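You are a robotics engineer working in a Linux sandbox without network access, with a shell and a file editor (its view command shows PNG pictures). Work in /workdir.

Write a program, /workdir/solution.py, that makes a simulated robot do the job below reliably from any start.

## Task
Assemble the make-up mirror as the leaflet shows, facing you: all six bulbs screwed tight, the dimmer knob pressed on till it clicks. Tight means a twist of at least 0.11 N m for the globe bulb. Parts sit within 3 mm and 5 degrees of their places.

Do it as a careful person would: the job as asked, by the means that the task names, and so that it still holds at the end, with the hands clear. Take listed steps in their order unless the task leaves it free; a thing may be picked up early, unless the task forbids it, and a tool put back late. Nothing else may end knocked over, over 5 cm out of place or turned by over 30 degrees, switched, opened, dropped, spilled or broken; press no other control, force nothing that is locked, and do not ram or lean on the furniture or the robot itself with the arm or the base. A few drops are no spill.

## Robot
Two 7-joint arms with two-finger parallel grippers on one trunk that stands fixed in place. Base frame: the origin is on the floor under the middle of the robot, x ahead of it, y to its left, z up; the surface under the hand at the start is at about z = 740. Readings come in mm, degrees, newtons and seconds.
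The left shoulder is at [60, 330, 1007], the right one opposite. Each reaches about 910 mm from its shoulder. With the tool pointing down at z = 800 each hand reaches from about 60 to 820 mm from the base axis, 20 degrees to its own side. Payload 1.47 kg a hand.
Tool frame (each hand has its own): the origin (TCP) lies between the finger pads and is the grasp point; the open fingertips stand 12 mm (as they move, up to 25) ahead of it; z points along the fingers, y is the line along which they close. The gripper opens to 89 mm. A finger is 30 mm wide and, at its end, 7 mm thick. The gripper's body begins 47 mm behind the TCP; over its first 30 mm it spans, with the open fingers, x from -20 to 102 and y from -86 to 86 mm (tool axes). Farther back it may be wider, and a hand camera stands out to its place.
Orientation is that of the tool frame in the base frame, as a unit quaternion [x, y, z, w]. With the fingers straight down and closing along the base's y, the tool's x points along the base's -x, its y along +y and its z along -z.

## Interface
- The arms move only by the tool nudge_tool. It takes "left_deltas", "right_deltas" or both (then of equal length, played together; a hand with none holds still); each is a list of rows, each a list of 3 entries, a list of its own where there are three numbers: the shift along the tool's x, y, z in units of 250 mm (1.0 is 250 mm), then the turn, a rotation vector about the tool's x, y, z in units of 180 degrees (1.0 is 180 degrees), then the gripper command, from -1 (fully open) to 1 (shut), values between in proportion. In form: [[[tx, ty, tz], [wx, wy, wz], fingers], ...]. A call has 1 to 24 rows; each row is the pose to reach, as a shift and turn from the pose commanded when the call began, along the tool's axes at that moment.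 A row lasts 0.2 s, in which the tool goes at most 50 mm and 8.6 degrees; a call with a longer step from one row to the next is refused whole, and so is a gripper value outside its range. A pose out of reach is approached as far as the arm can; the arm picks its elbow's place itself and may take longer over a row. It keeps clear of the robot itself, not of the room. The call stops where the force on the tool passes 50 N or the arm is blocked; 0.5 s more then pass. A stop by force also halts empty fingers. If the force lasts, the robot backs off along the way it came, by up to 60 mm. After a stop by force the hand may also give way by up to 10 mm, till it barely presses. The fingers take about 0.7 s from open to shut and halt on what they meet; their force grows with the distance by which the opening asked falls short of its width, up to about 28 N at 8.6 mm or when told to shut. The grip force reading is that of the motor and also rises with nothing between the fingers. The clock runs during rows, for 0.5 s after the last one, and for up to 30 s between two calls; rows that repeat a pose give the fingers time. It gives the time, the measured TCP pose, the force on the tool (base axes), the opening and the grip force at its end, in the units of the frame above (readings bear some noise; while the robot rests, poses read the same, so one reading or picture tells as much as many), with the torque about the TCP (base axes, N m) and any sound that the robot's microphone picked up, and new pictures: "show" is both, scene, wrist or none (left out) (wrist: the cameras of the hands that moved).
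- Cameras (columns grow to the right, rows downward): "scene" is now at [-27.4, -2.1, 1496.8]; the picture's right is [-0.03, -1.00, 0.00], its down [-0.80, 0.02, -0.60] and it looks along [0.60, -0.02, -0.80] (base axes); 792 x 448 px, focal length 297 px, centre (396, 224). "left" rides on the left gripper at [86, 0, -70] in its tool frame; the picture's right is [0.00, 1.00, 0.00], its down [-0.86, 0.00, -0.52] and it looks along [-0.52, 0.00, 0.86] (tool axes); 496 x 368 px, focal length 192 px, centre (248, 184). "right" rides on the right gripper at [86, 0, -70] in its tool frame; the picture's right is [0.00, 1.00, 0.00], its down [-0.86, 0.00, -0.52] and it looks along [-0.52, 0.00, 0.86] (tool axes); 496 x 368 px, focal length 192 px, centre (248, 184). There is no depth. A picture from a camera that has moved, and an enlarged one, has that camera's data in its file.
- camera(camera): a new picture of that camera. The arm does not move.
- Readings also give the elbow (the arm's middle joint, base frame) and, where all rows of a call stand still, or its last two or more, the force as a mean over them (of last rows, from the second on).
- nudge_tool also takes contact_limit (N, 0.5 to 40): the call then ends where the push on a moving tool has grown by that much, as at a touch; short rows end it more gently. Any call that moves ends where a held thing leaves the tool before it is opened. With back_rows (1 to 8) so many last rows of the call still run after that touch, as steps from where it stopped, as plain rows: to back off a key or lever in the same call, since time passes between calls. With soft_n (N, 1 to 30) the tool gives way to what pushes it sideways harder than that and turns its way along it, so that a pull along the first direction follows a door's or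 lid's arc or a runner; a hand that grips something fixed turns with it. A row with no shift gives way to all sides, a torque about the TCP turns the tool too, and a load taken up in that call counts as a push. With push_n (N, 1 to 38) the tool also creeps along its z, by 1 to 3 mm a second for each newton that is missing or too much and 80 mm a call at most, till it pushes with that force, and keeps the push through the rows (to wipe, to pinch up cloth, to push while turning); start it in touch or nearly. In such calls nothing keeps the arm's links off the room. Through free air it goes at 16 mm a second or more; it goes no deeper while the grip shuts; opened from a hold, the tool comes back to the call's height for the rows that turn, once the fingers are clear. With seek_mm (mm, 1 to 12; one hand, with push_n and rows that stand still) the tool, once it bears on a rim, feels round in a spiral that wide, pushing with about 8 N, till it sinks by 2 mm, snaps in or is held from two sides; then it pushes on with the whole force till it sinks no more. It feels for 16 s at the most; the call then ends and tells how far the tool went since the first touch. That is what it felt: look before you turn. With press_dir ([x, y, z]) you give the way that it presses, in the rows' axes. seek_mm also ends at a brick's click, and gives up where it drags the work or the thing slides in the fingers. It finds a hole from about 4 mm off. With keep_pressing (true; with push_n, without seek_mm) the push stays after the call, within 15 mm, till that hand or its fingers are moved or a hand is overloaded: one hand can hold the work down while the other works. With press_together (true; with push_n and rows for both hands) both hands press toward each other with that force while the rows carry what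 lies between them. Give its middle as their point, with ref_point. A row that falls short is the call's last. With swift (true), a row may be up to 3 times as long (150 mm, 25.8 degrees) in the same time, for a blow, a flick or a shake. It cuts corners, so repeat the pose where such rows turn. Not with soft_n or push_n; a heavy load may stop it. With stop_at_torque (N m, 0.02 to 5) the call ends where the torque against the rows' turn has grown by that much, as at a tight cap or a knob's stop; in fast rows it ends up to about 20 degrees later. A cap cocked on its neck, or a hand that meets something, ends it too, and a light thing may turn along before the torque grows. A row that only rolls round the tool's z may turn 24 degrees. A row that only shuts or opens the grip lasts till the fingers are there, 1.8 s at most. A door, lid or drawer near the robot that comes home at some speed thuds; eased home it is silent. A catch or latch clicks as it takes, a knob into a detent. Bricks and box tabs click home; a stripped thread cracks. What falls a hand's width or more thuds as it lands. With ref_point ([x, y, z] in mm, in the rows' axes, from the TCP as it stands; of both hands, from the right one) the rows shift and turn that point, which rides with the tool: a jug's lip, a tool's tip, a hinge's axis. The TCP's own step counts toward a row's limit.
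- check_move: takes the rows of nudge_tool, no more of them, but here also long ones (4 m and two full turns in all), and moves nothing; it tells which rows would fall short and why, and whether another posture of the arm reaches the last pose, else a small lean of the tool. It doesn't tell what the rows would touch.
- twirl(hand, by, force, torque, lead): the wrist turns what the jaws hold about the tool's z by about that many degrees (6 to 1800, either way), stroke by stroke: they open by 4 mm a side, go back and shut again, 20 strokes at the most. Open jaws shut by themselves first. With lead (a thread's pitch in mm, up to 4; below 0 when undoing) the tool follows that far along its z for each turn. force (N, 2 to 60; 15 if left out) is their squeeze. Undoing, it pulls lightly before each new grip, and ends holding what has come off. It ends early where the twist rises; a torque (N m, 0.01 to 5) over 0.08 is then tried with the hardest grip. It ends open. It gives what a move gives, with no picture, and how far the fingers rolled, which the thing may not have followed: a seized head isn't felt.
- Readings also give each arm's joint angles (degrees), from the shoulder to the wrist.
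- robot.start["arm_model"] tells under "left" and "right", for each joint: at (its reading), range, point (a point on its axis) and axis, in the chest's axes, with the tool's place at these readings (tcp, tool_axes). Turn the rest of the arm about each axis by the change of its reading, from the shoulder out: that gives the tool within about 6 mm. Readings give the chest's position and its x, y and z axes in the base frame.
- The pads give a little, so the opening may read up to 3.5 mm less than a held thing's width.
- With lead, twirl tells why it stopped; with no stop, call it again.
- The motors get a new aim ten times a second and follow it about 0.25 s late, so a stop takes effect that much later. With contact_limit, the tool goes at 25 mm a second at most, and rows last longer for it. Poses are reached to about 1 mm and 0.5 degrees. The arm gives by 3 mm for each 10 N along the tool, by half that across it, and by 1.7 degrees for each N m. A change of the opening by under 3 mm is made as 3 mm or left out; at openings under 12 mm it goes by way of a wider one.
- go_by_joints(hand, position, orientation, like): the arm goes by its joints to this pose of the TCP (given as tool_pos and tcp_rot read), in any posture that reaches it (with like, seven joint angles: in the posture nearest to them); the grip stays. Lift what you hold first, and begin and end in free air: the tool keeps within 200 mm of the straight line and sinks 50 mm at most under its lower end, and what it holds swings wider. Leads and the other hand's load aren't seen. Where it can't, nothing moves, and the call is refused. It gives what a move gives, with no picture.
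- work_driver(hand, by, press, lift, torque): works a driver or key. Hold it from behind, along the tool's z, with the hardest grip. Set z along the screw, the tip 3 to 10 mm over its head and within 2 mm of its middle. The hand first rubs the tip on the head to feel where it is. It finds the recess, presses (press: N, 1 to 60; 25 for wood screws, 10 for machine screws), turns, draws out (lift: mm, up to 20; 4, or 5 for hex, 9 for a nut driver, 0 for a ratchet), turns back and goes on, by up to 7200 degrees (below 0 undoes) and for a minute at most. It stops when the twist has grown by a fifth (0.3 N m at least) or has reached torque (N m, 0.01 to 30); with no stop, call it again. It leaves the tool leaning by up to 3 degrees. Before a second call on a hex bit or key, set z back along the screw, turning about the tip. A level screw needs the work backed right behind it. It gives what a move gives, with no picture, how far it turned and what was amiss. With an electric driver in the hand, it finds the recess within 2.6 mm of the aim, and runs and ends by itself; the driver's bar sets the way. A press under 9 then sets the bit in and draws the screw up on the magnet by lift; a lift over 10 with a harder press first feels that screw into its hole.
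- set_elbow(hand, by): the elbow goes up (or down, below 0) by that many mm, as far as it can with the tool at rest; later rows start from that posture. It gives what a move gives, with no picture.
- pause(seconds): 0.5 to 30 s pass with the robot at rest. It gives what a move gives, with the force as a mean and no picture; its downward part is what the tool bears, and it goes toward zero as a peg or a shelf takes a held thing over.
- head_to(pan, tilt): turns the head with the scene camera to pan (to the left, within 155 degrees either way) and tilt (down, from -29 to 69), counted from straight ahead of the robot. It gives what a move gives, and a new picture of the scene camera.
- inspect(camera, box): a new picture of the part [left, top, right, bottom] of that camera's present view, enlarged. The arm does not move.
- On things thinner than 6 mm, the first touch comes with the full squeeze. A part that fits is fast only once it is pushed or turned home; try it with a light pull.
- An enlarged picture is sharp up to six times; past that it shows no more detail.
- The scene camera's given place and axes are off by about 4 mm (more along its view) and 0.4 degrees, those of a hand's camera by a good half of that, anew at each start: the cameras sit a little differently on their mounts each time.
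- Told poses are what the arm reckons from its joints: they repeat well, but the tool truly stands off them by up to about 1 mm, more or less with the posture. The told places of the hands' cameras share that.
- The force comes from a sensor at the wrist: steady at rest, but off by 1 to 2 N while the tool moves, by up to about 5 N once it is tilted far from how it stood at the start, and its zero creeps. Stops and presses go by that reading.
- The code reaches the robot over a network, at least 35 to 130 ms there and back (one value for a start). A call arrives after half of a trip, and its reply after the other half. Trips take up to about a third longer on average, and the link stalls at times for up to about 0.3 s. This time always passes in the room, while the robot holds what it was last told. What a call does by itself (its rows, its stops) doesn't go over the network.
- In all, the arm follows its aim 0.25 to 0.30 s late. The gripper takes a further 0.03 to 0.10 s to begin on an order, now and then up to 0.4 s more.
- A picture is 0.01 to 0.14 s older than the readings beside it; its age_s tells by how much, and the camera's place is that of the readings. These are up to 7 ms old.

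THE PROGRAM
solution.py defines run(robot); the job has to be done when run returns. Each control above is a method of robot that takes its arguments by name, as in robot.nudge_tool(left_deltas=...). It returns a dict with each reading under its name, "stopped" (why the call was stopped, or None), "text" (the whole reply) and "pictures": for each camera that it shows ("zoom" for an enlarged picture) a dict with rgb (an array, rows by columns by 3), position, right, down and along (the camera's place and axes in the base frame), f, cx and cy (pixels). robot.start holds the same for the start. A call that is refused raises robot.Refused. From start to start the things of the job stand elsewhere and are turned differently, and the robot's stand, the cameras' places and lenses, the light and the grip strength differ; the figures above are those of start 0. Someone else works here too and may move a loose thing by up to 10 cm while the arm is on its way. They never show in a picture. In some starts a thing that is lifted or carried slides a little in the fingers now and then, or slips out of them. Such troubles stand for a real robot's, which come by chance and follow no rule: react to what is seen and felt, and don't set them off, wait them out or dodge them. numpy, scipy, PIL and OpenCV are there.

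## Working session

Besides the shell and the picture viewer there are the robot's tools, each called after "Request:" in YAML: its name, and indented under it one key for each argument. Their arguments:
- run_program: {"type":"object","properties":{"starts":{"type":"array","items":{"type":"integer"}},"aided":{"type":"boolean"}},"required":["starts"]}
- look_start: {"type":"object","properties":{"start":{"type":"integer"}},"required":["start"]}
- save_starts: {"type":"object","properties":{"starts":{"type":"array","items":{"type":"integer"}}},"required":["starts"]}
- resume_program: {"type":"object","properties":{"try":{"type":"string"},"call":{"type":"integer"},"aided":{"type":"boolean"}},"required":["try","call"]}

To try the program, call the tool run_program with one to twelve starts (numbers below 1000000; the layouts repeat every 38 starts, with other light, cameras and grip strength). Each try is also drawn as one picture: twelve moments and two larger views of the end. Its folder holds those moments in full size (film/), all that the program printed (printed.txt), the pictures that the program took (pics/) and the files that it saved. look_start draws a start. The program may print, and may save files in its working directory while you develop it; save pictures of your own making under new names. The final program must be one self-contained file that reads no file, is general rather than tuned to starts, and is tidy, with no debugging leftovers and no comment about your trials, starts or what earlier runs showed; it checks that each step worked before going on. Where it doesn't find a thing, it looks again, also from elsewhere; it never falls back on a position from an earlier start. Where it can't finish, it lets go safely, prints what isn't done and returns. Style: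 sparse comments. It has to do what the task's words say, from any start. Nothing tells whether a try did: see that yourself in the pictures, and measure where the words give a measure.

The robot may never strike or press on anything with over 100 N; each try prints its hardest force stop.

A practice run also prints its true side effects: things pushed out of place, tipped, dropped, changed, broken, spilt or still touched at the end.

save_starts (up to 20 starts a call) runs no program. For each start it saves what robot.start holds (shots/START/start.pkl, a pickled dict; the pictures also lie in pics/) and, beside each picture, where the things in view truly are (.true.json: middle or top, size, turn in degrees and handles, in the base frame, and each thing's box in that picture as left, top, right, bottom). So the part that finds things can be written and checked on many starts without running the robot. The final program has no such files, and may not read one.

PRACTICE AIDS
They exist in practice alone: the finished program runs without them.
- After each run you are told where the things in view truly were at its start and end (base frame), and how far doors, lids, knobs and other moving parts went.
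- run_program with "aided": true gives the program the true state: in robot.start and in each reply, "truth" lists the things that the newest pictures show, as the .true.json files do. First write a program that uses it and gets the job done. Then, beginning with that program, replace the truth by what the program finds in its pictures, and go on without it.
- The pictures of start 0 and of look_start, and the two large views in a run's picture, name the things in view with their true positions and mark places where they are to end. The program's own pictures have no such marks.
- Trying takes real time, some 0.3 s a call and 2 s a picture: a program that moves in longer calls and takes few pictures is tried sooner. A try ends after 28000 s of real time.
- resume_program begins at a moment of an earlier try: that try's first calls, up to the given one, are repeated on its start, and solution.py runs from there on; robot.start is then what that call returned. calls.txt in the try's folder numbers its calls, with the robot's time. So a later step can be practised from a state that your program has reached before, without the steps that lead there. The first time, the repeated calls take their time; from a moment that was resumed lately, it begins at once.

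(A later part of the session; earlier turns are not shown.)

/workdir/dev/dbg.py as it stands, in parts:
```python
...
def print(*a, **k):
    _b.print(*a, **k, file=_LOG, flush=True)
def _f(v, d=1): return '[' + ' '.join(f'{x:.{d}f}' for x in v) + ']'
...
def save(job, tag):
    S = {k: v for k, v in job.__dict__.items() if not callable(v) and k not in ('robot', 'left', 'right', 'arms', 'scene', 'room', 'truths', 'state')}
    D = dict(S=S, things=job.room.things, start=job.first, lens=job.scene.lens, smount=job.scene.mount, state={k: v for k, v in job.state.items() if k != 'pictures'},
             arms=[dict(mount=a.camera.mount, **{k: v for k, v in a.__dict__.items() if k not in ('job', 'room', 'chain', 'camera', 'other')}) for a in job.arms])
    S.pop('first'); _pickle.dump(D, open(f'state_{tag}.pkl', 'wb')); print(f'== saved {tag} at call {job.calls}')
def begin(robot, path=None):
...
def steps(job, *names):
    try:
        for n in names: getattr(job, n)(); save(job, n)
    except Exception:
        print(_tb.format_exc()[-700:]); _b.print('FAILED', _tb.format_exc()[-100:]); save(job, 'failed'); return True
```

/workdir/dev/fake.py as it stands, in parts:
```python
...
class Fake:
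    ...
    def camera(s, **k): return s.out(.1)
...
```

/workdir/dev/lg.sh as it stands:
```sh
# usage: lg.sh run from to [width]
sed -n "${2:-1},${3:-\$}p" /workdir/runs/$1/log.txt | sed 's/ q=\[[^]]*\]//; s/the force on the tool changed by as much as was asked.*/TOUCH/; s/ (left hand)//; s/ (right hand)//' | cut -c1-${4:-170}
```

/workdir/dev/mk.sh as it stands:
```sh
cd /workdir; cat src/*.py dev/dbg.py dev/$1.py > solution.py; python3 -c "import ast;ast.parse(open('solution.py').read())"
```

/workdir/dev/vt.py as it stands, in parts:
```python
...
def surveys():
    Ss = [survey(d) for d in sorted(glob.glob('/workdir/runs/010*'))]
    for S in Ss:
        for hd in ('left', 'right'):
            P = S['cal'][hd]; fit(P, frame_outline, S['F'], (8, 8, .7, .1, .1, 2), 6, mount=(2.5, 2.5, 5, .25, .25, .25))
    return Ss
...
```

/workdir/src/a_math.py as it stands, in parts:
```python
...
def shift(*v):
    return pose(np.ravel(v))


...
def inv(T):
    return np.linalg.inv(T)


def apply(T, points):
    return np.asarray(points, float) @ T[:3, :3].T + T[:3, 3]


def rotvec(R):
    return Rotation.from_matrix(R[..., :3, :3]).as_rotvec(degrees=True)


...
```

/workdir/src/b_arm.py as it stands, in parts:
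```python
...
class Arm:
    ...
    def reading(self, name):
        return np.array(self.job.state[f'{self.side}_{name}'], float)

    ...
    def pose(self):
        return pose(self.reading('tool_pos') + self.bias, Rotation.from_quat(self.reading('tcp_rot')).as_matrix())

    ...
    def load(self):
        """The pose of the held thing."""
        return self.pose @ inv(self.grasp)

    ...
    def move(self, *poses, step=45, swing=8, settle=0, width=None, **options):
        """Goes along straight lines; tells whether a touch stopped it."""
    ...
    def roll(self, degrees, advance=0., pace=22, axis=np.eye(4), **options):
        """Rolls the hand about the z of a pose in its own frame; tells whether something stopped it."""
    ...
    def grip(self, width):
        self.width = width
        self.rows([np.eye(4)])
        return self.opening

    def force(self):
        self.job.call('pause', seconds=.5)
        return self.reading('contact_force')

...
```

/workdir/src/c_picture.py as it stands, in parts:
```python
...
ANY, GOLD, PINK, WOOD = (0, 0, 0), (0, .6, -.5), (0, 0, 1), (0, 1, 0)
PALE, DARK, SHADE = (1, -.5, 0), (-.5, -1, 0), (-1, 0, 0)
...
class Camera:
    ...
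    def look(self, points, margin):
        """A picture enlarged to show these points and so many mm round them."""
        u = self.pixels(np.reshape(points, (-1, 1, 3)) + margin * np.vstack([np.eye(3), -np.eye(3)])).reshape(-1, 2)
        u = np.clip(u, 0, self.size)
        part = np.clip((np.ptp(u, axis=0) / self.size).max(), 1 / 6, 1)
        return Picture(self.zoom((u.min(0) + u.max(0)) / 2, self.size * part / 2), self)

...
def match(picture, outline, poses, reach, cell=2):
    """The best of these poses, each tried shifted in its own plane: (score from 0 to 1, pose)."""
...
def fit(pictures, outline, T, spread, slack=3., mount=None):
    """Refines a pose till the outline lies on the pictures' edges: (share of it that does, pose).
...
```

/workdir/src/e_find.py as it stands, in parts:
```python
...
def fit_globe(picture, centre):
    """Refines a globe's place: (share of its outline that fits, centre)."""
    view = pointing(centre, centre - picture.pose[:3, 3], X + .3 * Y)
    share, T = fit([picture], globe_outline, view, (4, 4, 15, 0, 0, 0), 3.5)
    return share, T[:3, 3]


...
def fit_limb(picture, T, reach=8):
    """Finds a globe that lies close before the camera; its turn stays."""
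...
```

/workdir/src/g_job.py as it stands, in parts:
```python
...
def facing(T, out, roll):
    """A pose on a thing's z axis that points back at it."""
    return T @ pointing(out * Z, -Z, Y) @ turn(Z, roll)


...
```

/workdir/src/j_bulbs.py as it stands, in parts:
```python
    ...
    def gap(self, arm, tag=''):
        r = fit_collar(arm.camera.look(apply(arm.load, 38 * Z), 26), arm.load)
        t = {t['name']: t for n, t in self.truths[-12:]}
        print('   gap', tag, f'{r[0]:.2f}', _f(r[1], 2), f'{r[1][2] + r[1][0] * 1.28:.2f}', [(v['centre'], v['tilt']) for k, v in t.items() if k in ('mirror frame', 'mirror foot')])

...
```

Request:
resume_program:
  try: "022_start0"
  call: 205
  aided: true

```text
start 0: the program ran to its end; ended at 378 s after 32 calls; force stops 0; side effects: bm bulb5 is still touched; picture: runs/024_start0/film.png
truly, at the start (base frame, mm): mirror foot middle [672.0, 16.0, 767.0], turned -113.0 degrees; mirror frame middle [435.0, 36.0, 789.0], turned -2.0 degrees; ring dish middle [582.0, 330.0, 761.0], turned -88.0 degrees; dimmer knob middle [565.0, -215.0, 757.0], turned -179.0 degrees; globe bulb middle [352.0, 247.0, 756.0], turned 23.0 degrees; globe bulb middle [514.0, 334.0, 764.0], turned -65.0 degrees; globe bulb middle [576.0, 245.0, 766.0], turned 118.0 degrees; globe bulb middle [625.0, -181.0, 764.0], turned 157.0 degrees; globe bulb middle [554.0, -101.0, 756.0], turned 68.0 degrees; globe bulb middle [386.0, -377.0, 756.0], turned 124.0 degrees; grey bulb board middle [554.0, 299.0, 750.0], turned -88.0 degrees; black bulb board middle [555.0, -235.0, 750.0], turned -90.0 degrees; frame rest middle [434.0, 32.0, 756.0], turned -92.0 degrees; bulb mirror leaflet middle [815.0, 420.0,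 873.0], turned -92.0 degrees
truly, at the end (base frame, mm): mirror foot middle [605.0, 21.0, 767.0], turned -90.0 degrees; mirror frame middle [628.0, 22.0, 913.0], turned -90.0 degrees; ring dish middle [587.0, 81.0, 773.0], turned -116.0 degrees; globe bulb middle [352.0, 247.0, 756.0], turned 23.0 degrees; globe bulb middle [514.0, 334.0, 764.0], turned -65.0 degrees; globe bulb middle [576.0, 245.0, 766.0], turned 118.0 degrees; globe bulb middle [588.0, -53.0, 1034.0], turned -91.0 degrees; globe bulb middle [386.0, -377.0, 756.0], turned 124.0 degrees; frame rest middle [434.0, 31.0, 756.0], turned -92.0 degrees; black bulb board middle [554.0, -234.0, 750.0], turned -90.0 degrees; grey bulb board middle [554.0, 299.0, 750.0], turned -88.0 degrees
```

```bash
cd /workdir && sh dev/lg.sh 024_start0 1 200 200
```

```text
>> fit_bulb right bulb 28
>> take right bulb 28
#206 t=337.3 nudg9 R  p=[480.3 -202.2 868.2] F=[0.1 -0.1 0.5] T=[0.01 0.00 0.01] op=50.7 
#208 t=338.5 nudg1 R  p=[479.3 -207.9 830.3] F=[0.0 0.1 0.1] T=[-0.01 0.00 0.01] op=50.7 
#209 t=340.8 nudg8 R contact_limit=5 p=[480.0 -205.8 797.5] F=[0.0 0.4 0.7] T=[-0.07 0.00 0.01] op=50.7 
#210 t=341.8 nudg1 R  p=[479.8 -205.7 797.6] F=[0.3 0.2 0.8] T=[-0.07 0.05 0.01] op=39.2 
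   grasp [0.1 0.4 7.9] axis [0.00 0.01 1.00] tool [0.00 0.05 -1.00]
#211 t=343.7 nudg6 R  p=[480.2 -209.2 867.6] F=[0.3 0.2 -0.3] T=[-0.02 0.04 0.01] op=39.2 
   held 0.76 [-0.33 0.32 8.41] [-1.99 2.63 -0.05]
#213 t=351.2 go_b R  p=[498.1 -227.2 909.1] F=[0.1 -0.1 -0.2] T=[-0.04 0.00 -0.03] op=39.2 
#214 t=355.1 go_b R  p=[516.5 -53.4 1035.0] F=[0.0 -0.7 0.1] T=[-0.10 0.04 0.04] op=39.2 
sweep 60 300
socket 0.9605263157894737 [ 0.09 -1.25 -1.84]
   held 0.89 [-0.28 0.84 8.44] [-2.77 1.21 -0.03]
#217 t=357.3 nudg4 R  p=[560.9 -53.9 1033.1] F=[-0.1 -0.1 0.1] T=[-0.11 0.05 -0.05] op=39.2 
   gap  0.93 [0.54 -0.69 42.48] 43.17 [([627.0, 21.0, 913.0], 90)]
== saved before at call 218
#219 t=359.2 nudg5 R  p=[563.7 -54.1 1033.9] F=[0.0 -0.2 -0.3] T=[-0.11 0.04 -0.06] op=39.2 
   gap 40 0.98 [-0.90 -0.00 39.89] 38.74 [([627.0, 21.0, 913.0], 90)]
#221 t=360.9 nudg4 R  p=[565.9 -53.9 1034.0] F=[-0.4 -0.9 1.9] T=[-0.12 -0.08 -0.05] op=39.2 
   gap 38.5 0.92 [-0.55 -0.15 37.80] 37.10 [([627.0, 21.0, 913.0], 90)]
#223 t=362.5 nudg3 R  p=[565.9 -53.5 1034.0] F=[-1.2 -1.4 3.2] T=[-0.11 0.07 0.02] op=39.2 
   gap 37.5 0.91 [-1.07 -0.60 37.58] 36.22 [([628.0, 22.0, 913.0], 90)]
#225 t=364.2 nudg4 R  p=[566.5 -53.8 1034.0] F=[-2.6 -3.1 6.2] T=[-0.10 0.13 -0.01] op=39.2 
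   gap 36.5 0.92 [-0.88 -0.29 38.09] 36.97 [([628.0, 22.0, 913.0], 90)]
== saved in at call 226
#227 t=366.9 nudg9 R stop_at_torque=0.12 p=[567.3 -54.1 1032.9] F=[-1.0 -1.4 3.7] T=[-0.11 0.05 -0.05] op=39.2 
   gap 60 0.96 [-1.24 -0.34 37.36] 35.78 [([628.0, 21.0, 913.0], 90)]
#229 t=369.6 nudg9 R stop_at_torque=0.12 p=[567.9 -53.3 1032.5] F=[-0.9 -0.8 3.1] T=[-0.14 0.02 0.01] op=39.2 
   gap 120 0.91 [-0.90 -0.01 37.67] 36.52 [([628.0, 21.0, 913.0], 90)]
#231 t=372.3 nudg9 R stop_at_torque=0.12 p=[568.2 -52.7 1033.0] F=[-1.5 -1.2 5.4] T=[-0.14 0.14 -0.03] op=39.2 
   gap 180 1.00 [-0.29 0.21 36.49] 36.11 [([627.0, 21.0, 913.0], 90)]
#233 t=375.1 nudg9 R stop_at_torque=0.12 p=[568.7 -52.6 1034.4] F=[-1.5 -1.4 5.6] T=[-0.11 0.11 0.01] op=39.2 
   gap 240 0.96 [-0.47 -0.34 36.33] 35.72 [([628.0, 21.0, 913.0], 90)]
#235 t=377.8 nudg9 R stop_at_torque=0.12 p=[569.1 -53.5 1034.5] F=[-1.1 -1.9 4.9] T=[-0.11 0.09 -0.05] op=39.2 
   gap 300 0.98 [-0.57 -1.01 35.12] 34.39 [([628.0, 22.0, 913.0], 90)]
== saved turned at call 236
== saved go at call 236
```

```bash
cd /workdir && cat > dev/e14.py <<'E'
def run(robot):
    job = begin(robot, '/workdir/runs/024_start0/state_turned.pkl'); arm = job.right; job.calls = 236
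    M, first, span = job.M, job.first_roll, job.span
    held = inv(arm.grasp)[:3, 3]; total = 300; back = 300
    for stroke in range(6):
        arm.grip(48); arm.roll(-back)
        share, B = fit_limb(arm.camera.look(apply(arm.pose, 8 * Z), 28), arm.pose @ shift(0, 0, 8))
        g = apply(inv(arm.pose), B[:3, 3]); print('   globe', f'{share:.2f}', _f(g, 2), _f(apply(inv(M), B[:3, 3]), 2))
        arm.move(facing(pose(B[:3, 3], M[:3, :3]), 0, first) @ shift(0, -.6, -8), settle=1)
        arm.grip(0); arm.grasp = shift(0, -.6, -8); job.gap(arm, total)
        q0 = arm.pose; stopped = False; back = 0
        for part in range(2):
            q0 = arm.pose; stopped = arm.roll(150, 150 / 144, 8, stop_at_torque=.12); d = rotvec(inv(q0) @ arm.pose)[2]; back += d; total += d
            if stopped: break
        print('total', total)
        if stopped: break
    save(job, 'snug'); arm.force(); job.gap(arm, total)
    for i in range(8):
        arm.roll(3, 0, 3); arm.force(); job.gap(arm)
        if arm.reading('torque')[0] < -.42: break
    arm.grip(48); arm.force()
E
sh dev/mk.sh e14
```

```text
(no output)
```

Request:
resume_program:
  try: "024_start0"
  call: 236
  aided: true

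```text
start 0: the program ran to its end; ended at 439 s after 43 calls; force stops 0; side effects: none; picture: runs/025_start0/film.png
truly, at the start (base frame, mm): mirror foot middle [672.0, 16.0, 767.0], turned -113.0 degrees; mirror frame middle [435.0, 36.0, 789.0], turned -2.0 degrees; ring dish middle [582.0, 330.0, 761.0], turned -88.0 degrees; dimmer knob middle [565.0, -215.0, 757.0], turned -179.0 degrees; globe bulb middle [352.0, 247.0, 756.0], turned 23.0 degrees; globe bulb middle [514.0, 334.0, 764.0], turned -65.0 degrees; globe bulb middle [576.0, 245.0, 766.0], turned 118.0 degrees; globe bulb middle [625.0, -181.0, 764.0], turned 157.0 degrees; globe bulb middle [554.0, -101.0, 756.0], turned 68.0 degrees; globe bulb middle [386.0, -377.0, 756.0], turned 124.0 degrees; grey bulb board middle [554.0, 299.0, 750.0], turned -88.0 degrees; black bulb board middle [555.0, -235.0, 750.0], turned -90.0 degrees; frame rest middle [434.0, 32.0, 756.0], turned -92.0 degrees; bulb mirror leaflet middle [815.0, 420.0, 873.0], turned -92.0 degrees
truly, at the end (base frame, mm): mirror foot middle [605.0, 21.0, 767.0], turned -90.0 degrees; mirror frame middle [627.0, 21.0, 913.0], turned -90.0 degrees; ring dish middle [587.0, 81.0, 773.0], turned -116.0 degrees; globe bulb middle [352.0, 247.0, 756.0], turned 23.0 degrees; globe bulb middle [514.0, 334.0, 764.0], turned -65.0 degrees; globe bulb middle [576.0, 245.0, 766.0], turned 118.0 degrees; globe bulb middle [593.0, -53.0, 1034.0], turned -90.0 degrees; globe bulb middle [386.0, -377.0, 756.0], turned 124.0 degrees; frame rest middle [434.0, 31.0, 756.0], turned -92.0 degrees; black bulb board middle [554.0, -234.0, 750.0], turned -90.0 degrees; grey bulb board middle [554.0, 299.0, 750.0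], turned -88.0 degrees
```

```bash
cd /workdir && sh dev/lg.sh 025_start0 1 200 170
```

```text
#237 t=375.6 nudg1 R  p=[569.1 -53.6 1034.8] F=[0.0 -0.2 0.2] T=[-0.10 0.03 -0.02] op=47.6 
#238 t=379.3 nudg15 R  p=[568.9 -53.5 1031.5] F=[0.5 -0.3 0.1] T=[-0.10 0.02 -0.01] op=47.6 
   globe 0.95 [2.07 -1.80 8.43] [0.47 1.01 34.91]
#240 t=380.5 nudg2 R  p=[569.8 -52.9 1034.2] F=[0.2 0.3 0.2] T=[-0.11 0.02 -0.10] op=47.6 
#241 t=382.1 nudg1 R  p=[569.9 -53.1 1034.1] F=[0.1 -0.1 0.2] T=[-0.11 0.03 -0.11] op=38.4 
   gap 300 0.98 [-0.72 0.29 35.51] 34.59 [([628.0, 22.0, 913.0], 90)]
#243 t=387.1 nudg20 R stop_at_torque=0.12 p=[570.3 -52.8 1034.0] F=[0.2 -0.4 0.0] T=[-0.08 0.06 -0.02] op=38.4 
#244 t=391.8 nudg20 R stop_at_torque=0.12 p=[571.9 -53.5 1034.0] F=[0.1 -0.2 0.3] T=[-0.09 0.06 -0.04] op=38.4 
total 600.306942552828
#245 t=392.9 nudg1 R  p=[571.9 -53.5 1034.1] F=[0.2 -0.1 0.1] T=[-0.10 0.01 -0.04] op=47.9 
#246 t=396.5 nudg15 R  p=[571.7 -53.6 1034.1] F=[0.3 0.0 0.0] T=[-0.10 0.00 -0.05] op=47.9 
   globe 1.00 [0.32 0.75 7.28] [0.70 0.75 33.35]
#248 t=397.8 nudg2 R  p=[570.8 -53.9 1034.0] F=[0.4 -0.1 0.4] T=[-0.10 0.06 -0.04] op=47.9 
#249 t=399.3 nudg1 R  p=[570.7 -53.7 1033.8] F=[0.1 -0.5 0.3] T=[-0.09 0.06 -0.05] op=39.2 
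   gap 600.306942552828 1.00 [-0.54 -0.06 33.66] 32.97 [([628.0, 21.0, 913.0], 90)]
#251 t=404.3 nudg20 R stop_at_torque=0.12 p=[572.1 -53.0 1033.8] F=[0.2 -0.4 0.4] T=[-0.12 0.07 -0.04] op=39.2 
#252 t=408.9 nudg20 R stop_at_torque=0.12 p=[573.2 -53.4 1034.1] F=[0.3 -0.1 0.0] T=[-0.11 0.03 -0.04] op=39.2 
total 900.5745145878348
#253 t=410.0 nudg1 R  p=[573.2 -53.4 1034.3] F=[0.4 -0.1 0.1] T=[-0.10 0.03 -0.05] op=47.6 
#254 t=413.7 nudg15 R  p=[572.9 -53.1 1034.4] F=[0.3 -0.1 0.1] T=[-0.10 0.02 -0.04] op=47.6 
   globe 0.90 [0.77 1.53 8.05] [1.00 0.59 31.39]
#256 t=414.9 nudg2 R  p=[573.3 -54.3 1034.5] F=[0.5 -0.3 0.2] T=[-0.10 0.03 -0.02] op=47.6 
#257 t=416.5 nudg1 R  p=[573.2 -54.3 1034.5] F=[0.4 -0.4 0.1] T=[-0.10 0.01 -0.01] op=39.2 
   gap 900.5745145878348 0.93 [-1.27 0.08 30.78] 29.15 [([627.0, 21.0, 913.0], 90)]
#259 t=421.5 nudg20 R stop_at_torque=0.12 p=[574.1 -54.3 1032.6] F=[0.9 1.6 0.2] T=[-0.08 0.08 -0.08] op=39.2 
#260 t=422.9 nudg20 R stop_at_torque=0.12 p=[574.6 -53.5 1033.0] F=[0.3 1.6 0.1] T=[0.05 0.06 -0.02] op=39.2 stopped in row 4: the torque grew by the amount asked; the co
total 1068.2088040500325
== saved snug at call 260
#261 t=424.0 paus R seconds=0.5 p=[574.7 -54.0 1032.8] F=[0.4 1.3 0.0] T=[0.05 0.00 -0.01] op=39.2 
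   gap 1068.2088040500325 0.93 [-0.72 0.10 29.70] 28.78 [([627.0, 20.0, 913.0], 90)]
#263 t=425.3 nudg2 R  p=[574.9 -54.8 1032.5] F=[-0.1 -0.3 -0.1] T=[-0.26 0.00 -0.04] op=39.2 
#264 t=426.4 paus R seconds=0.5 p=[574.9 -54.7 1032.5] F=[0.0 -0.7 0.0] T=[-0.26 0.00 -0.01] op=39.2 
   gap  0.95 [-0.39 0.24 29.02] 28.52 [([627.0, 20.0, 913.0], 90)]
#266 t=427.7 nudg2 R  p=[574.8 -54.9 1032.5] F=[0.6 -0.8 0.0] T=[-0.29 -0.01 -0.01] op=39.2 
#267 t=428.8 paus R seconds=0.5 p=[574.8 -54.9 1032.5] F=[0.6 -0.6 0.0] T=[-0.28 -0.01 -0.03] op=39.2 
   gap  0.90 [-0.71 0.25 29.65] 28.74 [([627.0, 20.0, 913.0], 90)]
#269 t=430.1 nudg2 R  p=[574.6 -54.2 1032.7] F=[0.0 -0.8 0.4] T=[-0.30 0.01 -0.04] op=39.2 
#270 t=431.3 paus R seconds=0.5 p=[574.7 -54.5 1032.6] F=[0.0 -0.4 0.1] T=[-0.24 0.00 -0.04] op=39.2 
   gap  0.90 [-0.62 0.47 29.60] 28.81 [([627.0, 20.0, 913.0], 90)]
#272 t=432.6 nudg2 R  p=[574.5 -54.6 1032.7] F=[-0.2 -0.7 0.1] T=[-0.29 0.00 -0.02] op=39.2 
#273 t=433.8 paus R seconds=0.5 p=[574.6 -54.6 1032.7] F=[-0.2 -0.6 0.2] T=[-0.29 0.02 -0.04] op=39.2 
   gap  0.88 [-0.67 0.26 29.80] 28.94 [([627.0, 20.0, 913.0], 90)]
#275 t=435.1 nudg2 R  p=[574.5 -55.8 1032.5] F=[-0.3 -2.1 -0.2] T=[-0.72 0.02 -0.13] op=39.2 
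#276 t=436.2 paus R seconds=0.5 p=[574.4 -55.3 1032.6] F=[-0.4 -2.0 -0.1] T=[-0.72 0.06 -0.11] op=39.2 
   gap  0.95 [-0.45 0.11 29.43] 28.85 [([627.0, 20.0, 913.0], 90)]
#278 t=437.6 nudg1 R  p=[574.3 -54.3 1032.9] F=[0.4 -0.4 0.1] T=[-0.10 0.02 0.00] op=47.6 
#279 t=438.7 paus R seconds=0.5 p=[574.4 -54.4 1033.0] F=[0.3 -0.3 -0.1] T=[-0.10 0.00 -0.02] op=47.6 
```

```bash
cd /workdir && grep -E "^#2(59|6[0-9]|7[0-9])" runs/025_start0/log.txt | sed 's/p=\[[^]]*\]//' | cut -c1-330; grep -n -i "torque\|twirl" runs/004_start0/printed.txt runs/005_start0/printed.txt runs/003_start0/printed.txt | head -20 | cut -c1-260
```

```text
#259 t=421.5 nudg20 R stop_at_torque=0.12  F=[0.9 1.6 0.2] T=[-0.08 0.08 -0.08] op=39.2 q=[19 3 23 135 -130 60 -2] 
#260 t=422.9 nudg20 R stop_at_torque=0.12  F=[0.3 1.6 0.1] T=[0.05 0.06 -0.02] op=39.2 q=[18 3 23 134 -130 60 15] stopped in row 4 (right hand): the torque grew by the amount asked; the commanded pose is now the measured one
#261 t=424.0 paus R seconds=0.5  F=[0.4 1.3 0.0] T=[0.05 0.00 -0.01] op=39.2 q=[18 3 23 134 -130 60 15] 
#263 t=425.3 nudg2 R   F=[-0.1 -0.3 -0.1] T=[-0.26 0.00 -0.04] op=39.2 q=[18 3 23 134 -130 60 18] 
#264 t=426.4 paus R seconds=0.5  F=[0.0 -0.7 0.0] T=[-0.26 0.00 -0.01] op=39.2 q=[18 3 23 134 -130 60 18] 
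#266 t=427.7 nudg2 R   F=[0.6 -0.8 0.0] T=[-0.29 -0.01 -0.01] op=39.2 q=[18 3 23 134 -130 60 21] 
#267 t=428.8 paus R seconds=0.5  F=[0.6 -0.6 0.0] T=[-0.28 -0.01 -0.03] op=39.2 q=[18 3 23 134 -130 60 21] 
#269 t=430.1 nudg2 R   F=[0.0 -0.8 0.4] T=[-0.30 0.01 -0.04] op=39.2 q=[18 3 23 134 -130 60 24] 
#270 t=431.3 paus R seconds=0.5  F=[0.0 -0.4 0.1] T=[-0.24 0.00 -0.04] op=39.2 q=[18 3 23 134 -130 60 24] 
#272 t=432.6 nudg2 R   F=[-0.2 -0.7 0.1] T=[-0.29 0.00 -0.02] op=39.2 q=[18 3 23 134 -130 60 27] 
#273 t=433.8 paus R seconds=0.5  F=[-0.2 -0.6 0.2] T=[-0.29 0.02 -0.04] op=39.2 q=[18 3 23 134 -130 60 27] 
#275 t=435.1 nudg2 R   F=[-0.3 -2.1 -0.2] T=[-0.72 0.02 -0.13] op=39.2 q=[18 3 23 134 -130 60 29] 
#276 t=436.2 paus R seconds=0.5  F=[-0.4 -2.0 -0.1] T=[-0.72 0.06 -0.11] op=39.2 q=[18 3 23 134 -130 60 29] 
#278 t=437.6 nudg1 R   F=[0.4 -0.4 0.1] T=[-0.10 0.02 0.00] op=47.6 q=[18 3 24 134 -130 60 30] 
#279 t=438.7 paus R seconds=0.5  F=[0.3 -0.3 -0.1] T=[-0.10 0.00 -0.02] op=47.6 q=[18 3 24 134 -130 60 30] 
runs/004_start0/printed.txt:1:dict_keys(['stopped', 'text', 't', 'left_tool_pos', 'left_tcp_rot', 'left_contact_force', 'left_torque', 'left_opening', 'left_gripper_force', 'left_joint angles', 'left_elbow', 'right_tool_pos', 'right_tcp_rot', 'right_contact_fo
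runs/003_start0/printed.txt:5:left_torque: [-0.02, -0.03, 0.0]
runs/003_start0/printed.txt:13:right_torque: [-0.03, -0.01, 0.01]
runs/003_start0/printed.txt:25:left_torque: [0.01, -0.06, -0.01]
runs/003_start0/printed.txt:33:right_torque: [-0.02, 0.0, 0.0]
```

```bash
cd /workdir
for r in 018_start0 018_start1; do a=$(grep -n ">> fit_knob" runs/$r/log.txt | cut -d: -f1); b=$(grep -n "saved knob" runs/$r/log.txt | cut -d: -f1); sh dev/lg.sh $r $((b-4)) $((b+22)) 210 | grep -v check_hold; echo; done; grep -n "short\|   dish\| dish at" runs/018_start*/log.txt | tail -12 | cut -c1-200
```

```text
   grasp [-2.7 0.5 17.0] axis [-0.24 -0.00 -0.97]
    knob at [583.9 -45.4 798.1] err [-1.1 -0.4 -0.9] yaw -89.4/-91.0 tilt 0.5/0 (#87)
#89 t=132.6 nudg3 R  p=[581.4 -51.3 811.4] F=[-0.2 -0.2 -0.1] T=[0.03 -0.04 0.00] op=26.0 
== saved knob at call 89
#90 t=135.1 nudg13 R contact_limit=3 p=[580.8 -50.9 801.8] F=[0.0 -0.4 0.1] T=[0.04 0.01 0.01] op=26.0 stopped in row 9: TOUCH
   grasp [-2.8 0.1 17.4] axis [-0.24 -0.00 -0.97]
    knob at [582.9 -44.4 776.7] err [-1.1 -0.4 -0.3] yaw -90.2/-92.0 tilt 0.1/0 (#91)
#92 t=137.5 nudg8 R push_n=5 p=[580.9 -50.9 801.8] F=[-1.7 -1.1 3.7] T=[0.02 0.07 0.01] op=26.0 
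   grasp [-3.0 0.2 17.4] axis [-0.24 -0.00 -0.97]
    knob at [583.1 -44.2 776.7] err [-0.9 -0.2 -0.3] yaw -90.2/-92.0 tilt 0.1/0 (#93)
#94 t=139.9 nudg8 R push_n=10 p=[581.1 -51.2 795.2] F=[-0.8 -0.7 4.4] T=[0.05 0.03 0.02] op=26.0 
   grasp [-3.4 0.4 17.9] axis [-0.27 -0.00 -0.96]
    knob at [583.2 -44.1 769.8] err [-0.8 -0.1 -1.2] yaw -91.4/-92.0 tilt 1.3/2 (#95)
#96 t=142.4 nudg8 R push_n=20 p=[581.2 -51.8 793.5] F=[-10.5 -3.8 20.8] T=[0.09 0.13 0.06] op=26.0 heard: snap
   grasp [-3.7 0.5 17.4] axis [-0.26 -0.00 -0.96]
    knob at [583.4 -44.3 768.6] err [-0.6 0.7 -1.4] yaw -90.7/-92.0 tilt 0.8/1 (#97)
#98 t=144.8 nudg8 R push_n=30 p=[581.6 -50.8 789.9] F=[-12.5 -3.6 28.7] T=[0.16 0.19 0.11] op=26.0 
   grasp [-6.6 0.8 16.9] axis [-0.25 -0.01 -0.97]
    knob at [584.7 -40.4 766.4] err [0.7 4.6 -3.6] yaw -91.2/-92.0 tilt 0.4/1 (#99)
#100 t=146.9 nudg1 R  p=[581.6 -51.1 789.8] F=[0.0 -0.1 0.0] T=[0.02 -0.01 0.01] op=37.2 
#101 t=148.2 nudg3 R  p=[573.4 -65.8 835.9] F=[0.0 0.1 -0.5] T=[0.01 -0.01 0.01] op=37.2 

   grasp [0.7 -0.6 13.3] axis [0.02 0.01 -1.00]
    knob at [566.4 -136.4 797.8] err [-0.6 -1.4 -0.2] yaw -90.7/-92.0 tilt 0.7/1 (#61)
#63 t=76.8 nudg3 R  p=[566.7 -137.3 808.3] F=[-0.1 -0.1 0.0] T=[0.02 -0.01 0.01] op=25.9 
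== saved knob at call 63
#64 t=79.0 nudg13 R contact_limit=3 p=[566.7 -137.3 798.4] F=[-0.2 -0.4 -0.1] T=[-0.01 0.00 0.01] op=25.9 stopped in row 8: TOUCH
   grasp [0.5 -0.8 13.3] axis [0.03 0.01 -1.00]
    knob at [566.7 -137.3 776.6] err [-0.3 -1.3 -0.4] yaw -91.2/-92.0 tilt 0.5/1 (#65)
#66 t=81.3 nudg8 R push_n=5 p=[566.6 -137.2 792.1] F=[-3.6 -3.9 5.8] T=[-0.05 0.06 0.00] op=25.9 
   grasp [0.9 -0.5 13.5] axis [0.04 0.02 -1.00]
    knob at [566.9 -137.0 770.1] err [-0.1 -1.0 -0.9] yaw -91.6/-92.0 tilt 0.9/0 (#67)
#68 t=83.5 nudg8 R push_n=10 p=[566.9 -137.3 792.0] F=[-5.4 -4.7 9.8] T=[-0.08 0.09 0.01] op=25.9 
   grasp [0.8 -0.6 13.6] axis [0.04 0.02 -1.00]
    knob at [567.1 -137.2 769.9] err [0.1 -1.2 -1.1] yaw -91.6/-92.0 tilt 1.2/0 (#69)
#70 t=86.0 nudg8 R push_n=20 p=[566.8 -136.3 786.9] F=[-9.3 -5.2 18.5] T=[-0.10 0.24 0.05] op=25.9 heard: snap
   grasp [0.8 -0.6 13.6] axis [0.04 0.02 -1.00]
    knob at [566.9 -136.2 764.8] err [-0.1 0.8 -5.2] yaw -91.4/-94.0 tilt 1.4/0 (#71)
#72 t=88.2 nudg8 R push_n=30 p=[567.0 -135.9 784.7] F=[-14.0 -6.8 29.9] T=[-0.21 0.52 -0.02] op=25.9 
   grasp [0.8 -0.6 13.6] axis [0.04 0.02 -1.00]
    knob at [567.0 -135.9 762.6] err [0.0 1.1 -7.4] yaw -91.4/-94.0 tilt 1.6/0 (#73)
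#74 t=90.1 nudg1 R  p=[566.9 -135.8 784.6] F=[0.0 0.0 0.0] T=[0.00 0.00 0.01] op=37.4 
#75 t=91.3 nudg3 R  p=[566.2 -138.3 834.2] F=[-0.4 0.0 0.3] T=[0.00 -0.06 0.01] op=36.6 

runs/018_start0/log.txt:140:    dish at [582.7 329.8 761.0] err [0.7 -0.2 0.0] yaw 0.0/-88.0 tilt 0.0/0 (#108)
runs/018_start0/log.txt:153:    dish at [580.6 329.2 815.1] err [-0.4 0.2 -0.9] yaw 0.0/-88.0 tilt 0.5/0 (#116)
runs/018_start0/log.txt:159:    dish at [586.1 80.6 799.5] err [-0.9 0.6 -1.5] yaw -29.9/-118.0 tilt 0.5/0 (#121)
runs/018_start0/log.txt:163:short -1.1624807965298487
runs/018_start0/log.txt:166:    dish at [587.2 80.5 772.7] err [0.2 0.5 -28.3] yaw -29.9/-118.0 tilt 0.0/0 (#121)
runs/018_start1/log.txt:8:    dish at [588.4 179.7 761.0] err [1.4 -3.3 0.0] yaw 0.0/-92.0 tilt 0.0/0 (#9)
runs/018_start1/log.txt:33:    dish at [587.3 182.9 761.0] err [0.3 -0.1 0.0] yaw -0.0/-92.0 tilt 0.0/0 (#30)
runs/018_start1/log.txt:110:    dish at [588.5 182.7 761.0] err [1.5 -0.3 0.0] yaw -0.0/-92.0 tilt 0.0/0 (#82)
runs/018_start1/log.txt:124:    dish at [586.6 182.1 816.1] err [0.6 -0.9 0.1] yaw 0.1/-92.0 tilt 0.2/0 (#90)
runs/018_start1/log.txt:129:    dish at [573.3 -11.3 799.8] err [1.3 -0.3 -0.2] yaw -50.5/-143.0 tilt 0.6/0 (#94)
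runs/018_start1/log.txt:132:short 0.1298984024414267
runs/018_start1/log.txt:135:    dish at [572.9 -11.1 772.6] err [0.9 -0.1 -27.4] yaw -50.3/-143.0 tilt 0.0/0 (#94)
```

```bash
cd /workdir && python3 - <<'E'
import json
for s in (0,2,17):
    for t in json.load(open(f'/workdir/shots/{s}/pics/000_scene.true.json'))['things']:
        if any(k in t['name'] for k in ('frame','foot','knob','dish','board')): print(s, {k:v for k,v in t.items() if k not in ('box',)})
E
cat > dev/t9.py <<'E'
exec(open('/workdir/dev/vt.py').read())
Ss = surveys()
for S in Ss:
    for hd in ('left', 'right'):
        cam = S['cams'][hd]; out = []
        for t, p in S['close']:
            if p.camera is cam and 'globe' in t['name']:
                c = np.array(t['centre']) + (0, 0, 10 * np.cos(np.radians(t['tilt'])))
                sc, T = match(p, globe_outline, [shift(c)], 14, 1); s, g = fit_globe(p, T[:3, 3])
                s2, T2 = fit([p], limb_outline, shift(g), (2, 2, 3, 0, 0, 0), 1.2)
                out.append(f"{t['tilt']}:{g[2] - c[2]:.1f}/{T2[2, 3] - c[2]:.1f}({s2:.1f})")
        print(hd, cam.mount, out)
E
python3 dev/t9.py
```

```text
0 {'name': 'mirror foot', 'centre': [672.0, 16.0, 767.0], 'size': [200.0, 115.0, 54.0], 'yaw': -113.0, 'tilt': 0, 'foot_top_z': [740.0, 794.0]}
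0 {'name': 'mirror frame', 'centre': [435.0, 36.0, 789.0], 'size': [196.0, 302.0, 34.0], 'yaw': -2.0, 'tilt': 0, 'foot_top_z': [772.0, 806.0]}
0 {'name': 'ring dish', 'centre': [582.0, 330.0, 761.0], 'size': [56.0, 56.0, 26.0], 'yaw': -88.0, 'tilt': 0, 'foot_top_z': [748.0, 774.0]}
0 {'name': 'dimmer knob', 'centre': [565.0, -215.0, 757.0], 'size': [26.0, 26.0, 18.0], 'yaw': -179.0, 'tilt': 0, 'foot_top_z': [748.0, 766.0]}
0 {'name': 'grey bulb board', 'centre': [554.0, 299.0, 750.0], 'size': [150.0, 220.0, 21.0], 'yaw': -88.0, 'tilt': 0, 'foot_top_z': [740.0, 761.0]}
0 {'name': 'black bulb board', 'centre': [555.0, -235.0, 750.0], 'size': [150.0, 220.0, 21.0], 'yaw': -90.0, 'tilt': 0, 'foot_top_z': [740.0, 761.0]}
0 {'name': 'frame rest', 'centre': [434.0, 32.0, 756.0], 'size': [310.0, 190.0, 32.0], 'yaw': -92.0, 'tilt': 0, 'foot_top_z': [740.0, 772.0]}
2 {'name': 'mirror foot', 'centre': [641.0, -9.0, 767.0], 'size': [200.0, 115.0, 54.0], 'yaw': 14.0, 'tilt': 0, 'foot_top_z': [740.0, 794.0]}
2 {'name': 'mirror frame', 'centre': [368.0, 46.0, 789.0], 'size': [196.0, 302.0, 34.0], 'yaw': 5.0, 'tilt': 0, 'foot_top_z': [772.0, 806.0]}
2 {'name': 'ring dish', 'centre': [535.0, 335.0, 761.0], 'size': [56.0, 56.0, 26.0], 'yaw': -90.0, 'tilt': 0, 'foot_top_z': [748.0, 774.0]}
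2 {'name': 'dimmer knob', 'centre': [538.0, -272.0, 757.0], 'size': [26.0, 26.0, 18.0], 'yaw': -145.0, 'tilt': 0, 'foot_top_z': [748.0, 766.0]}
2 {'name': 'frame rest', 'centre': [369.0, 42.0, 756.0], 'size': [310.0, 190.0, 32.0], 'yaw': -85.0, 'tilt': 0, 'foot_top_z': [740.0, 772.0]}
2 {'name': 'black bulb board', 'centre': [508.0, -221.0, 750.0], 'size': [150.0, 220.0, 21.0], 'yaw': -88.0, 'tilt': 0, 'foot_top_z': [740.0, 761.0]}
2 {'name': 'grey bulb board', 'centre': [505.0, 305.0, 750.0], 'size': [150.0, 220.0, 21.0], 'yaw': -90.0, 'tilt': 0, 'foot_top_z': [740.0, 761.0]}
17 {'name': 'mirror foot', 'centre': [572.0, -136.0, 767.0], 'size': [200.0, 115.0, 54.0], 'yaw': -25.0, 'tilt': 0, 'foot_top_z': [740.0, 794.0]}
17 {'name': 'mirror frame', 'centre': [335.0, -65.0, 789.0], 'size': [196.0, 302.0, 34.0], 'yaw': -2.0, 'tilt': 0, 'foot_top_z': [772.0, 806.0]}
17 {'name': 'ring dish', 'centre': [509.0, 246.0, 761.0], 'size': [56.0, 56.0, 26.0], 'yaw': 115.0, 'tilt': 0, 'foot_top_z': [748.0, 774.0]}
17 {'name': 'dimmer knob', 'centre': [434.0, -394.0, 757.0], 'size': [26.0, 26.0, 18.0], 'yaw': 7.0, 'tilt': 0, 'foot_top_z': [748.0, 766.0]}
17 {'name': 'grey bulb board', 'centre': [455.0, 205.0, 750.0], 'size': [150.0, 220.0, 21.0], 'yaw': -90.0, 'tilt': 0, 'foot_top_z': [740.0, 761.0]}
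17 {'name': 'frame rest', 'centre': [335.0, -69.0, 756.0], 'size': [310.0, 190.0, 32.0], 'yaw': -92.0, 'tilt': 0, 'foot_top_z': [740.0, 772.0]}
17 {'name': 'black bulb board', 'centre': [453.0, -341.0, 750.0], 'size': [150.0, 220.0, 21.0], 'yaw': -97.0, 'tilt': 0, 'foot_top_z': [740.0, 761.0]}
left [ 1.51 -1.86  0.15 -0.04  0.06  0.01] ['70:0.8/0.8(0.8)', '93:-0.3/-0.2(0.8)', '68:0.3/0.2(1.0)']
right [-1.09 -0.06 -1.16 -0.07 -0.12 -0.07] ['92:-0.4/-0.4(0.8)', '88:1.2/1.1(0.8)', '70:1.6/1.8(0.8)']
left [-2.45 -1.33  8.41 -0.1  -0.12 -0.02] ['74:0.7/0.7(0.8)', '85:0.7/0.7(0.8)', '69:0.7/0.6(0.8)']
right [ 0.53  1.49 -6.66 -0.12  0.05  0.02] ['71:1.3/1.4(0.8)', '69:1.3/1.4(0.8)', '69:0.8/0.9(0.8)']
left [ 0.03  0.45 -1.92 -0.06  0.01  0.02] ['69:1.1/1.0(0.8)', '69:0.8/0.7(0.8)', '70:0.6/0.7(0.8)']
right [-0.92 -2.88 -1.38  0.02 -0.11 -0.05] ['87:0.5/0.5(0.8)', '123:-1.3/-1.3(0.9)', '88:0.8/0.9(0.8)']
left [-1.    1.57 -1.8   0.   -0.07 -0.04] ['90:-0.4/-0.4(0.8)', '69:0.4/0.4(0.8)', '69:0.7/0.7(0.8)']
right [ 1.21  0.68 -1.7  -0.08 -0.06 -0.04] ['69:1.4/1.3(0.8)', '69:1.4/1.3(0.8)', '69:1.3/1.2(0.8)']
```

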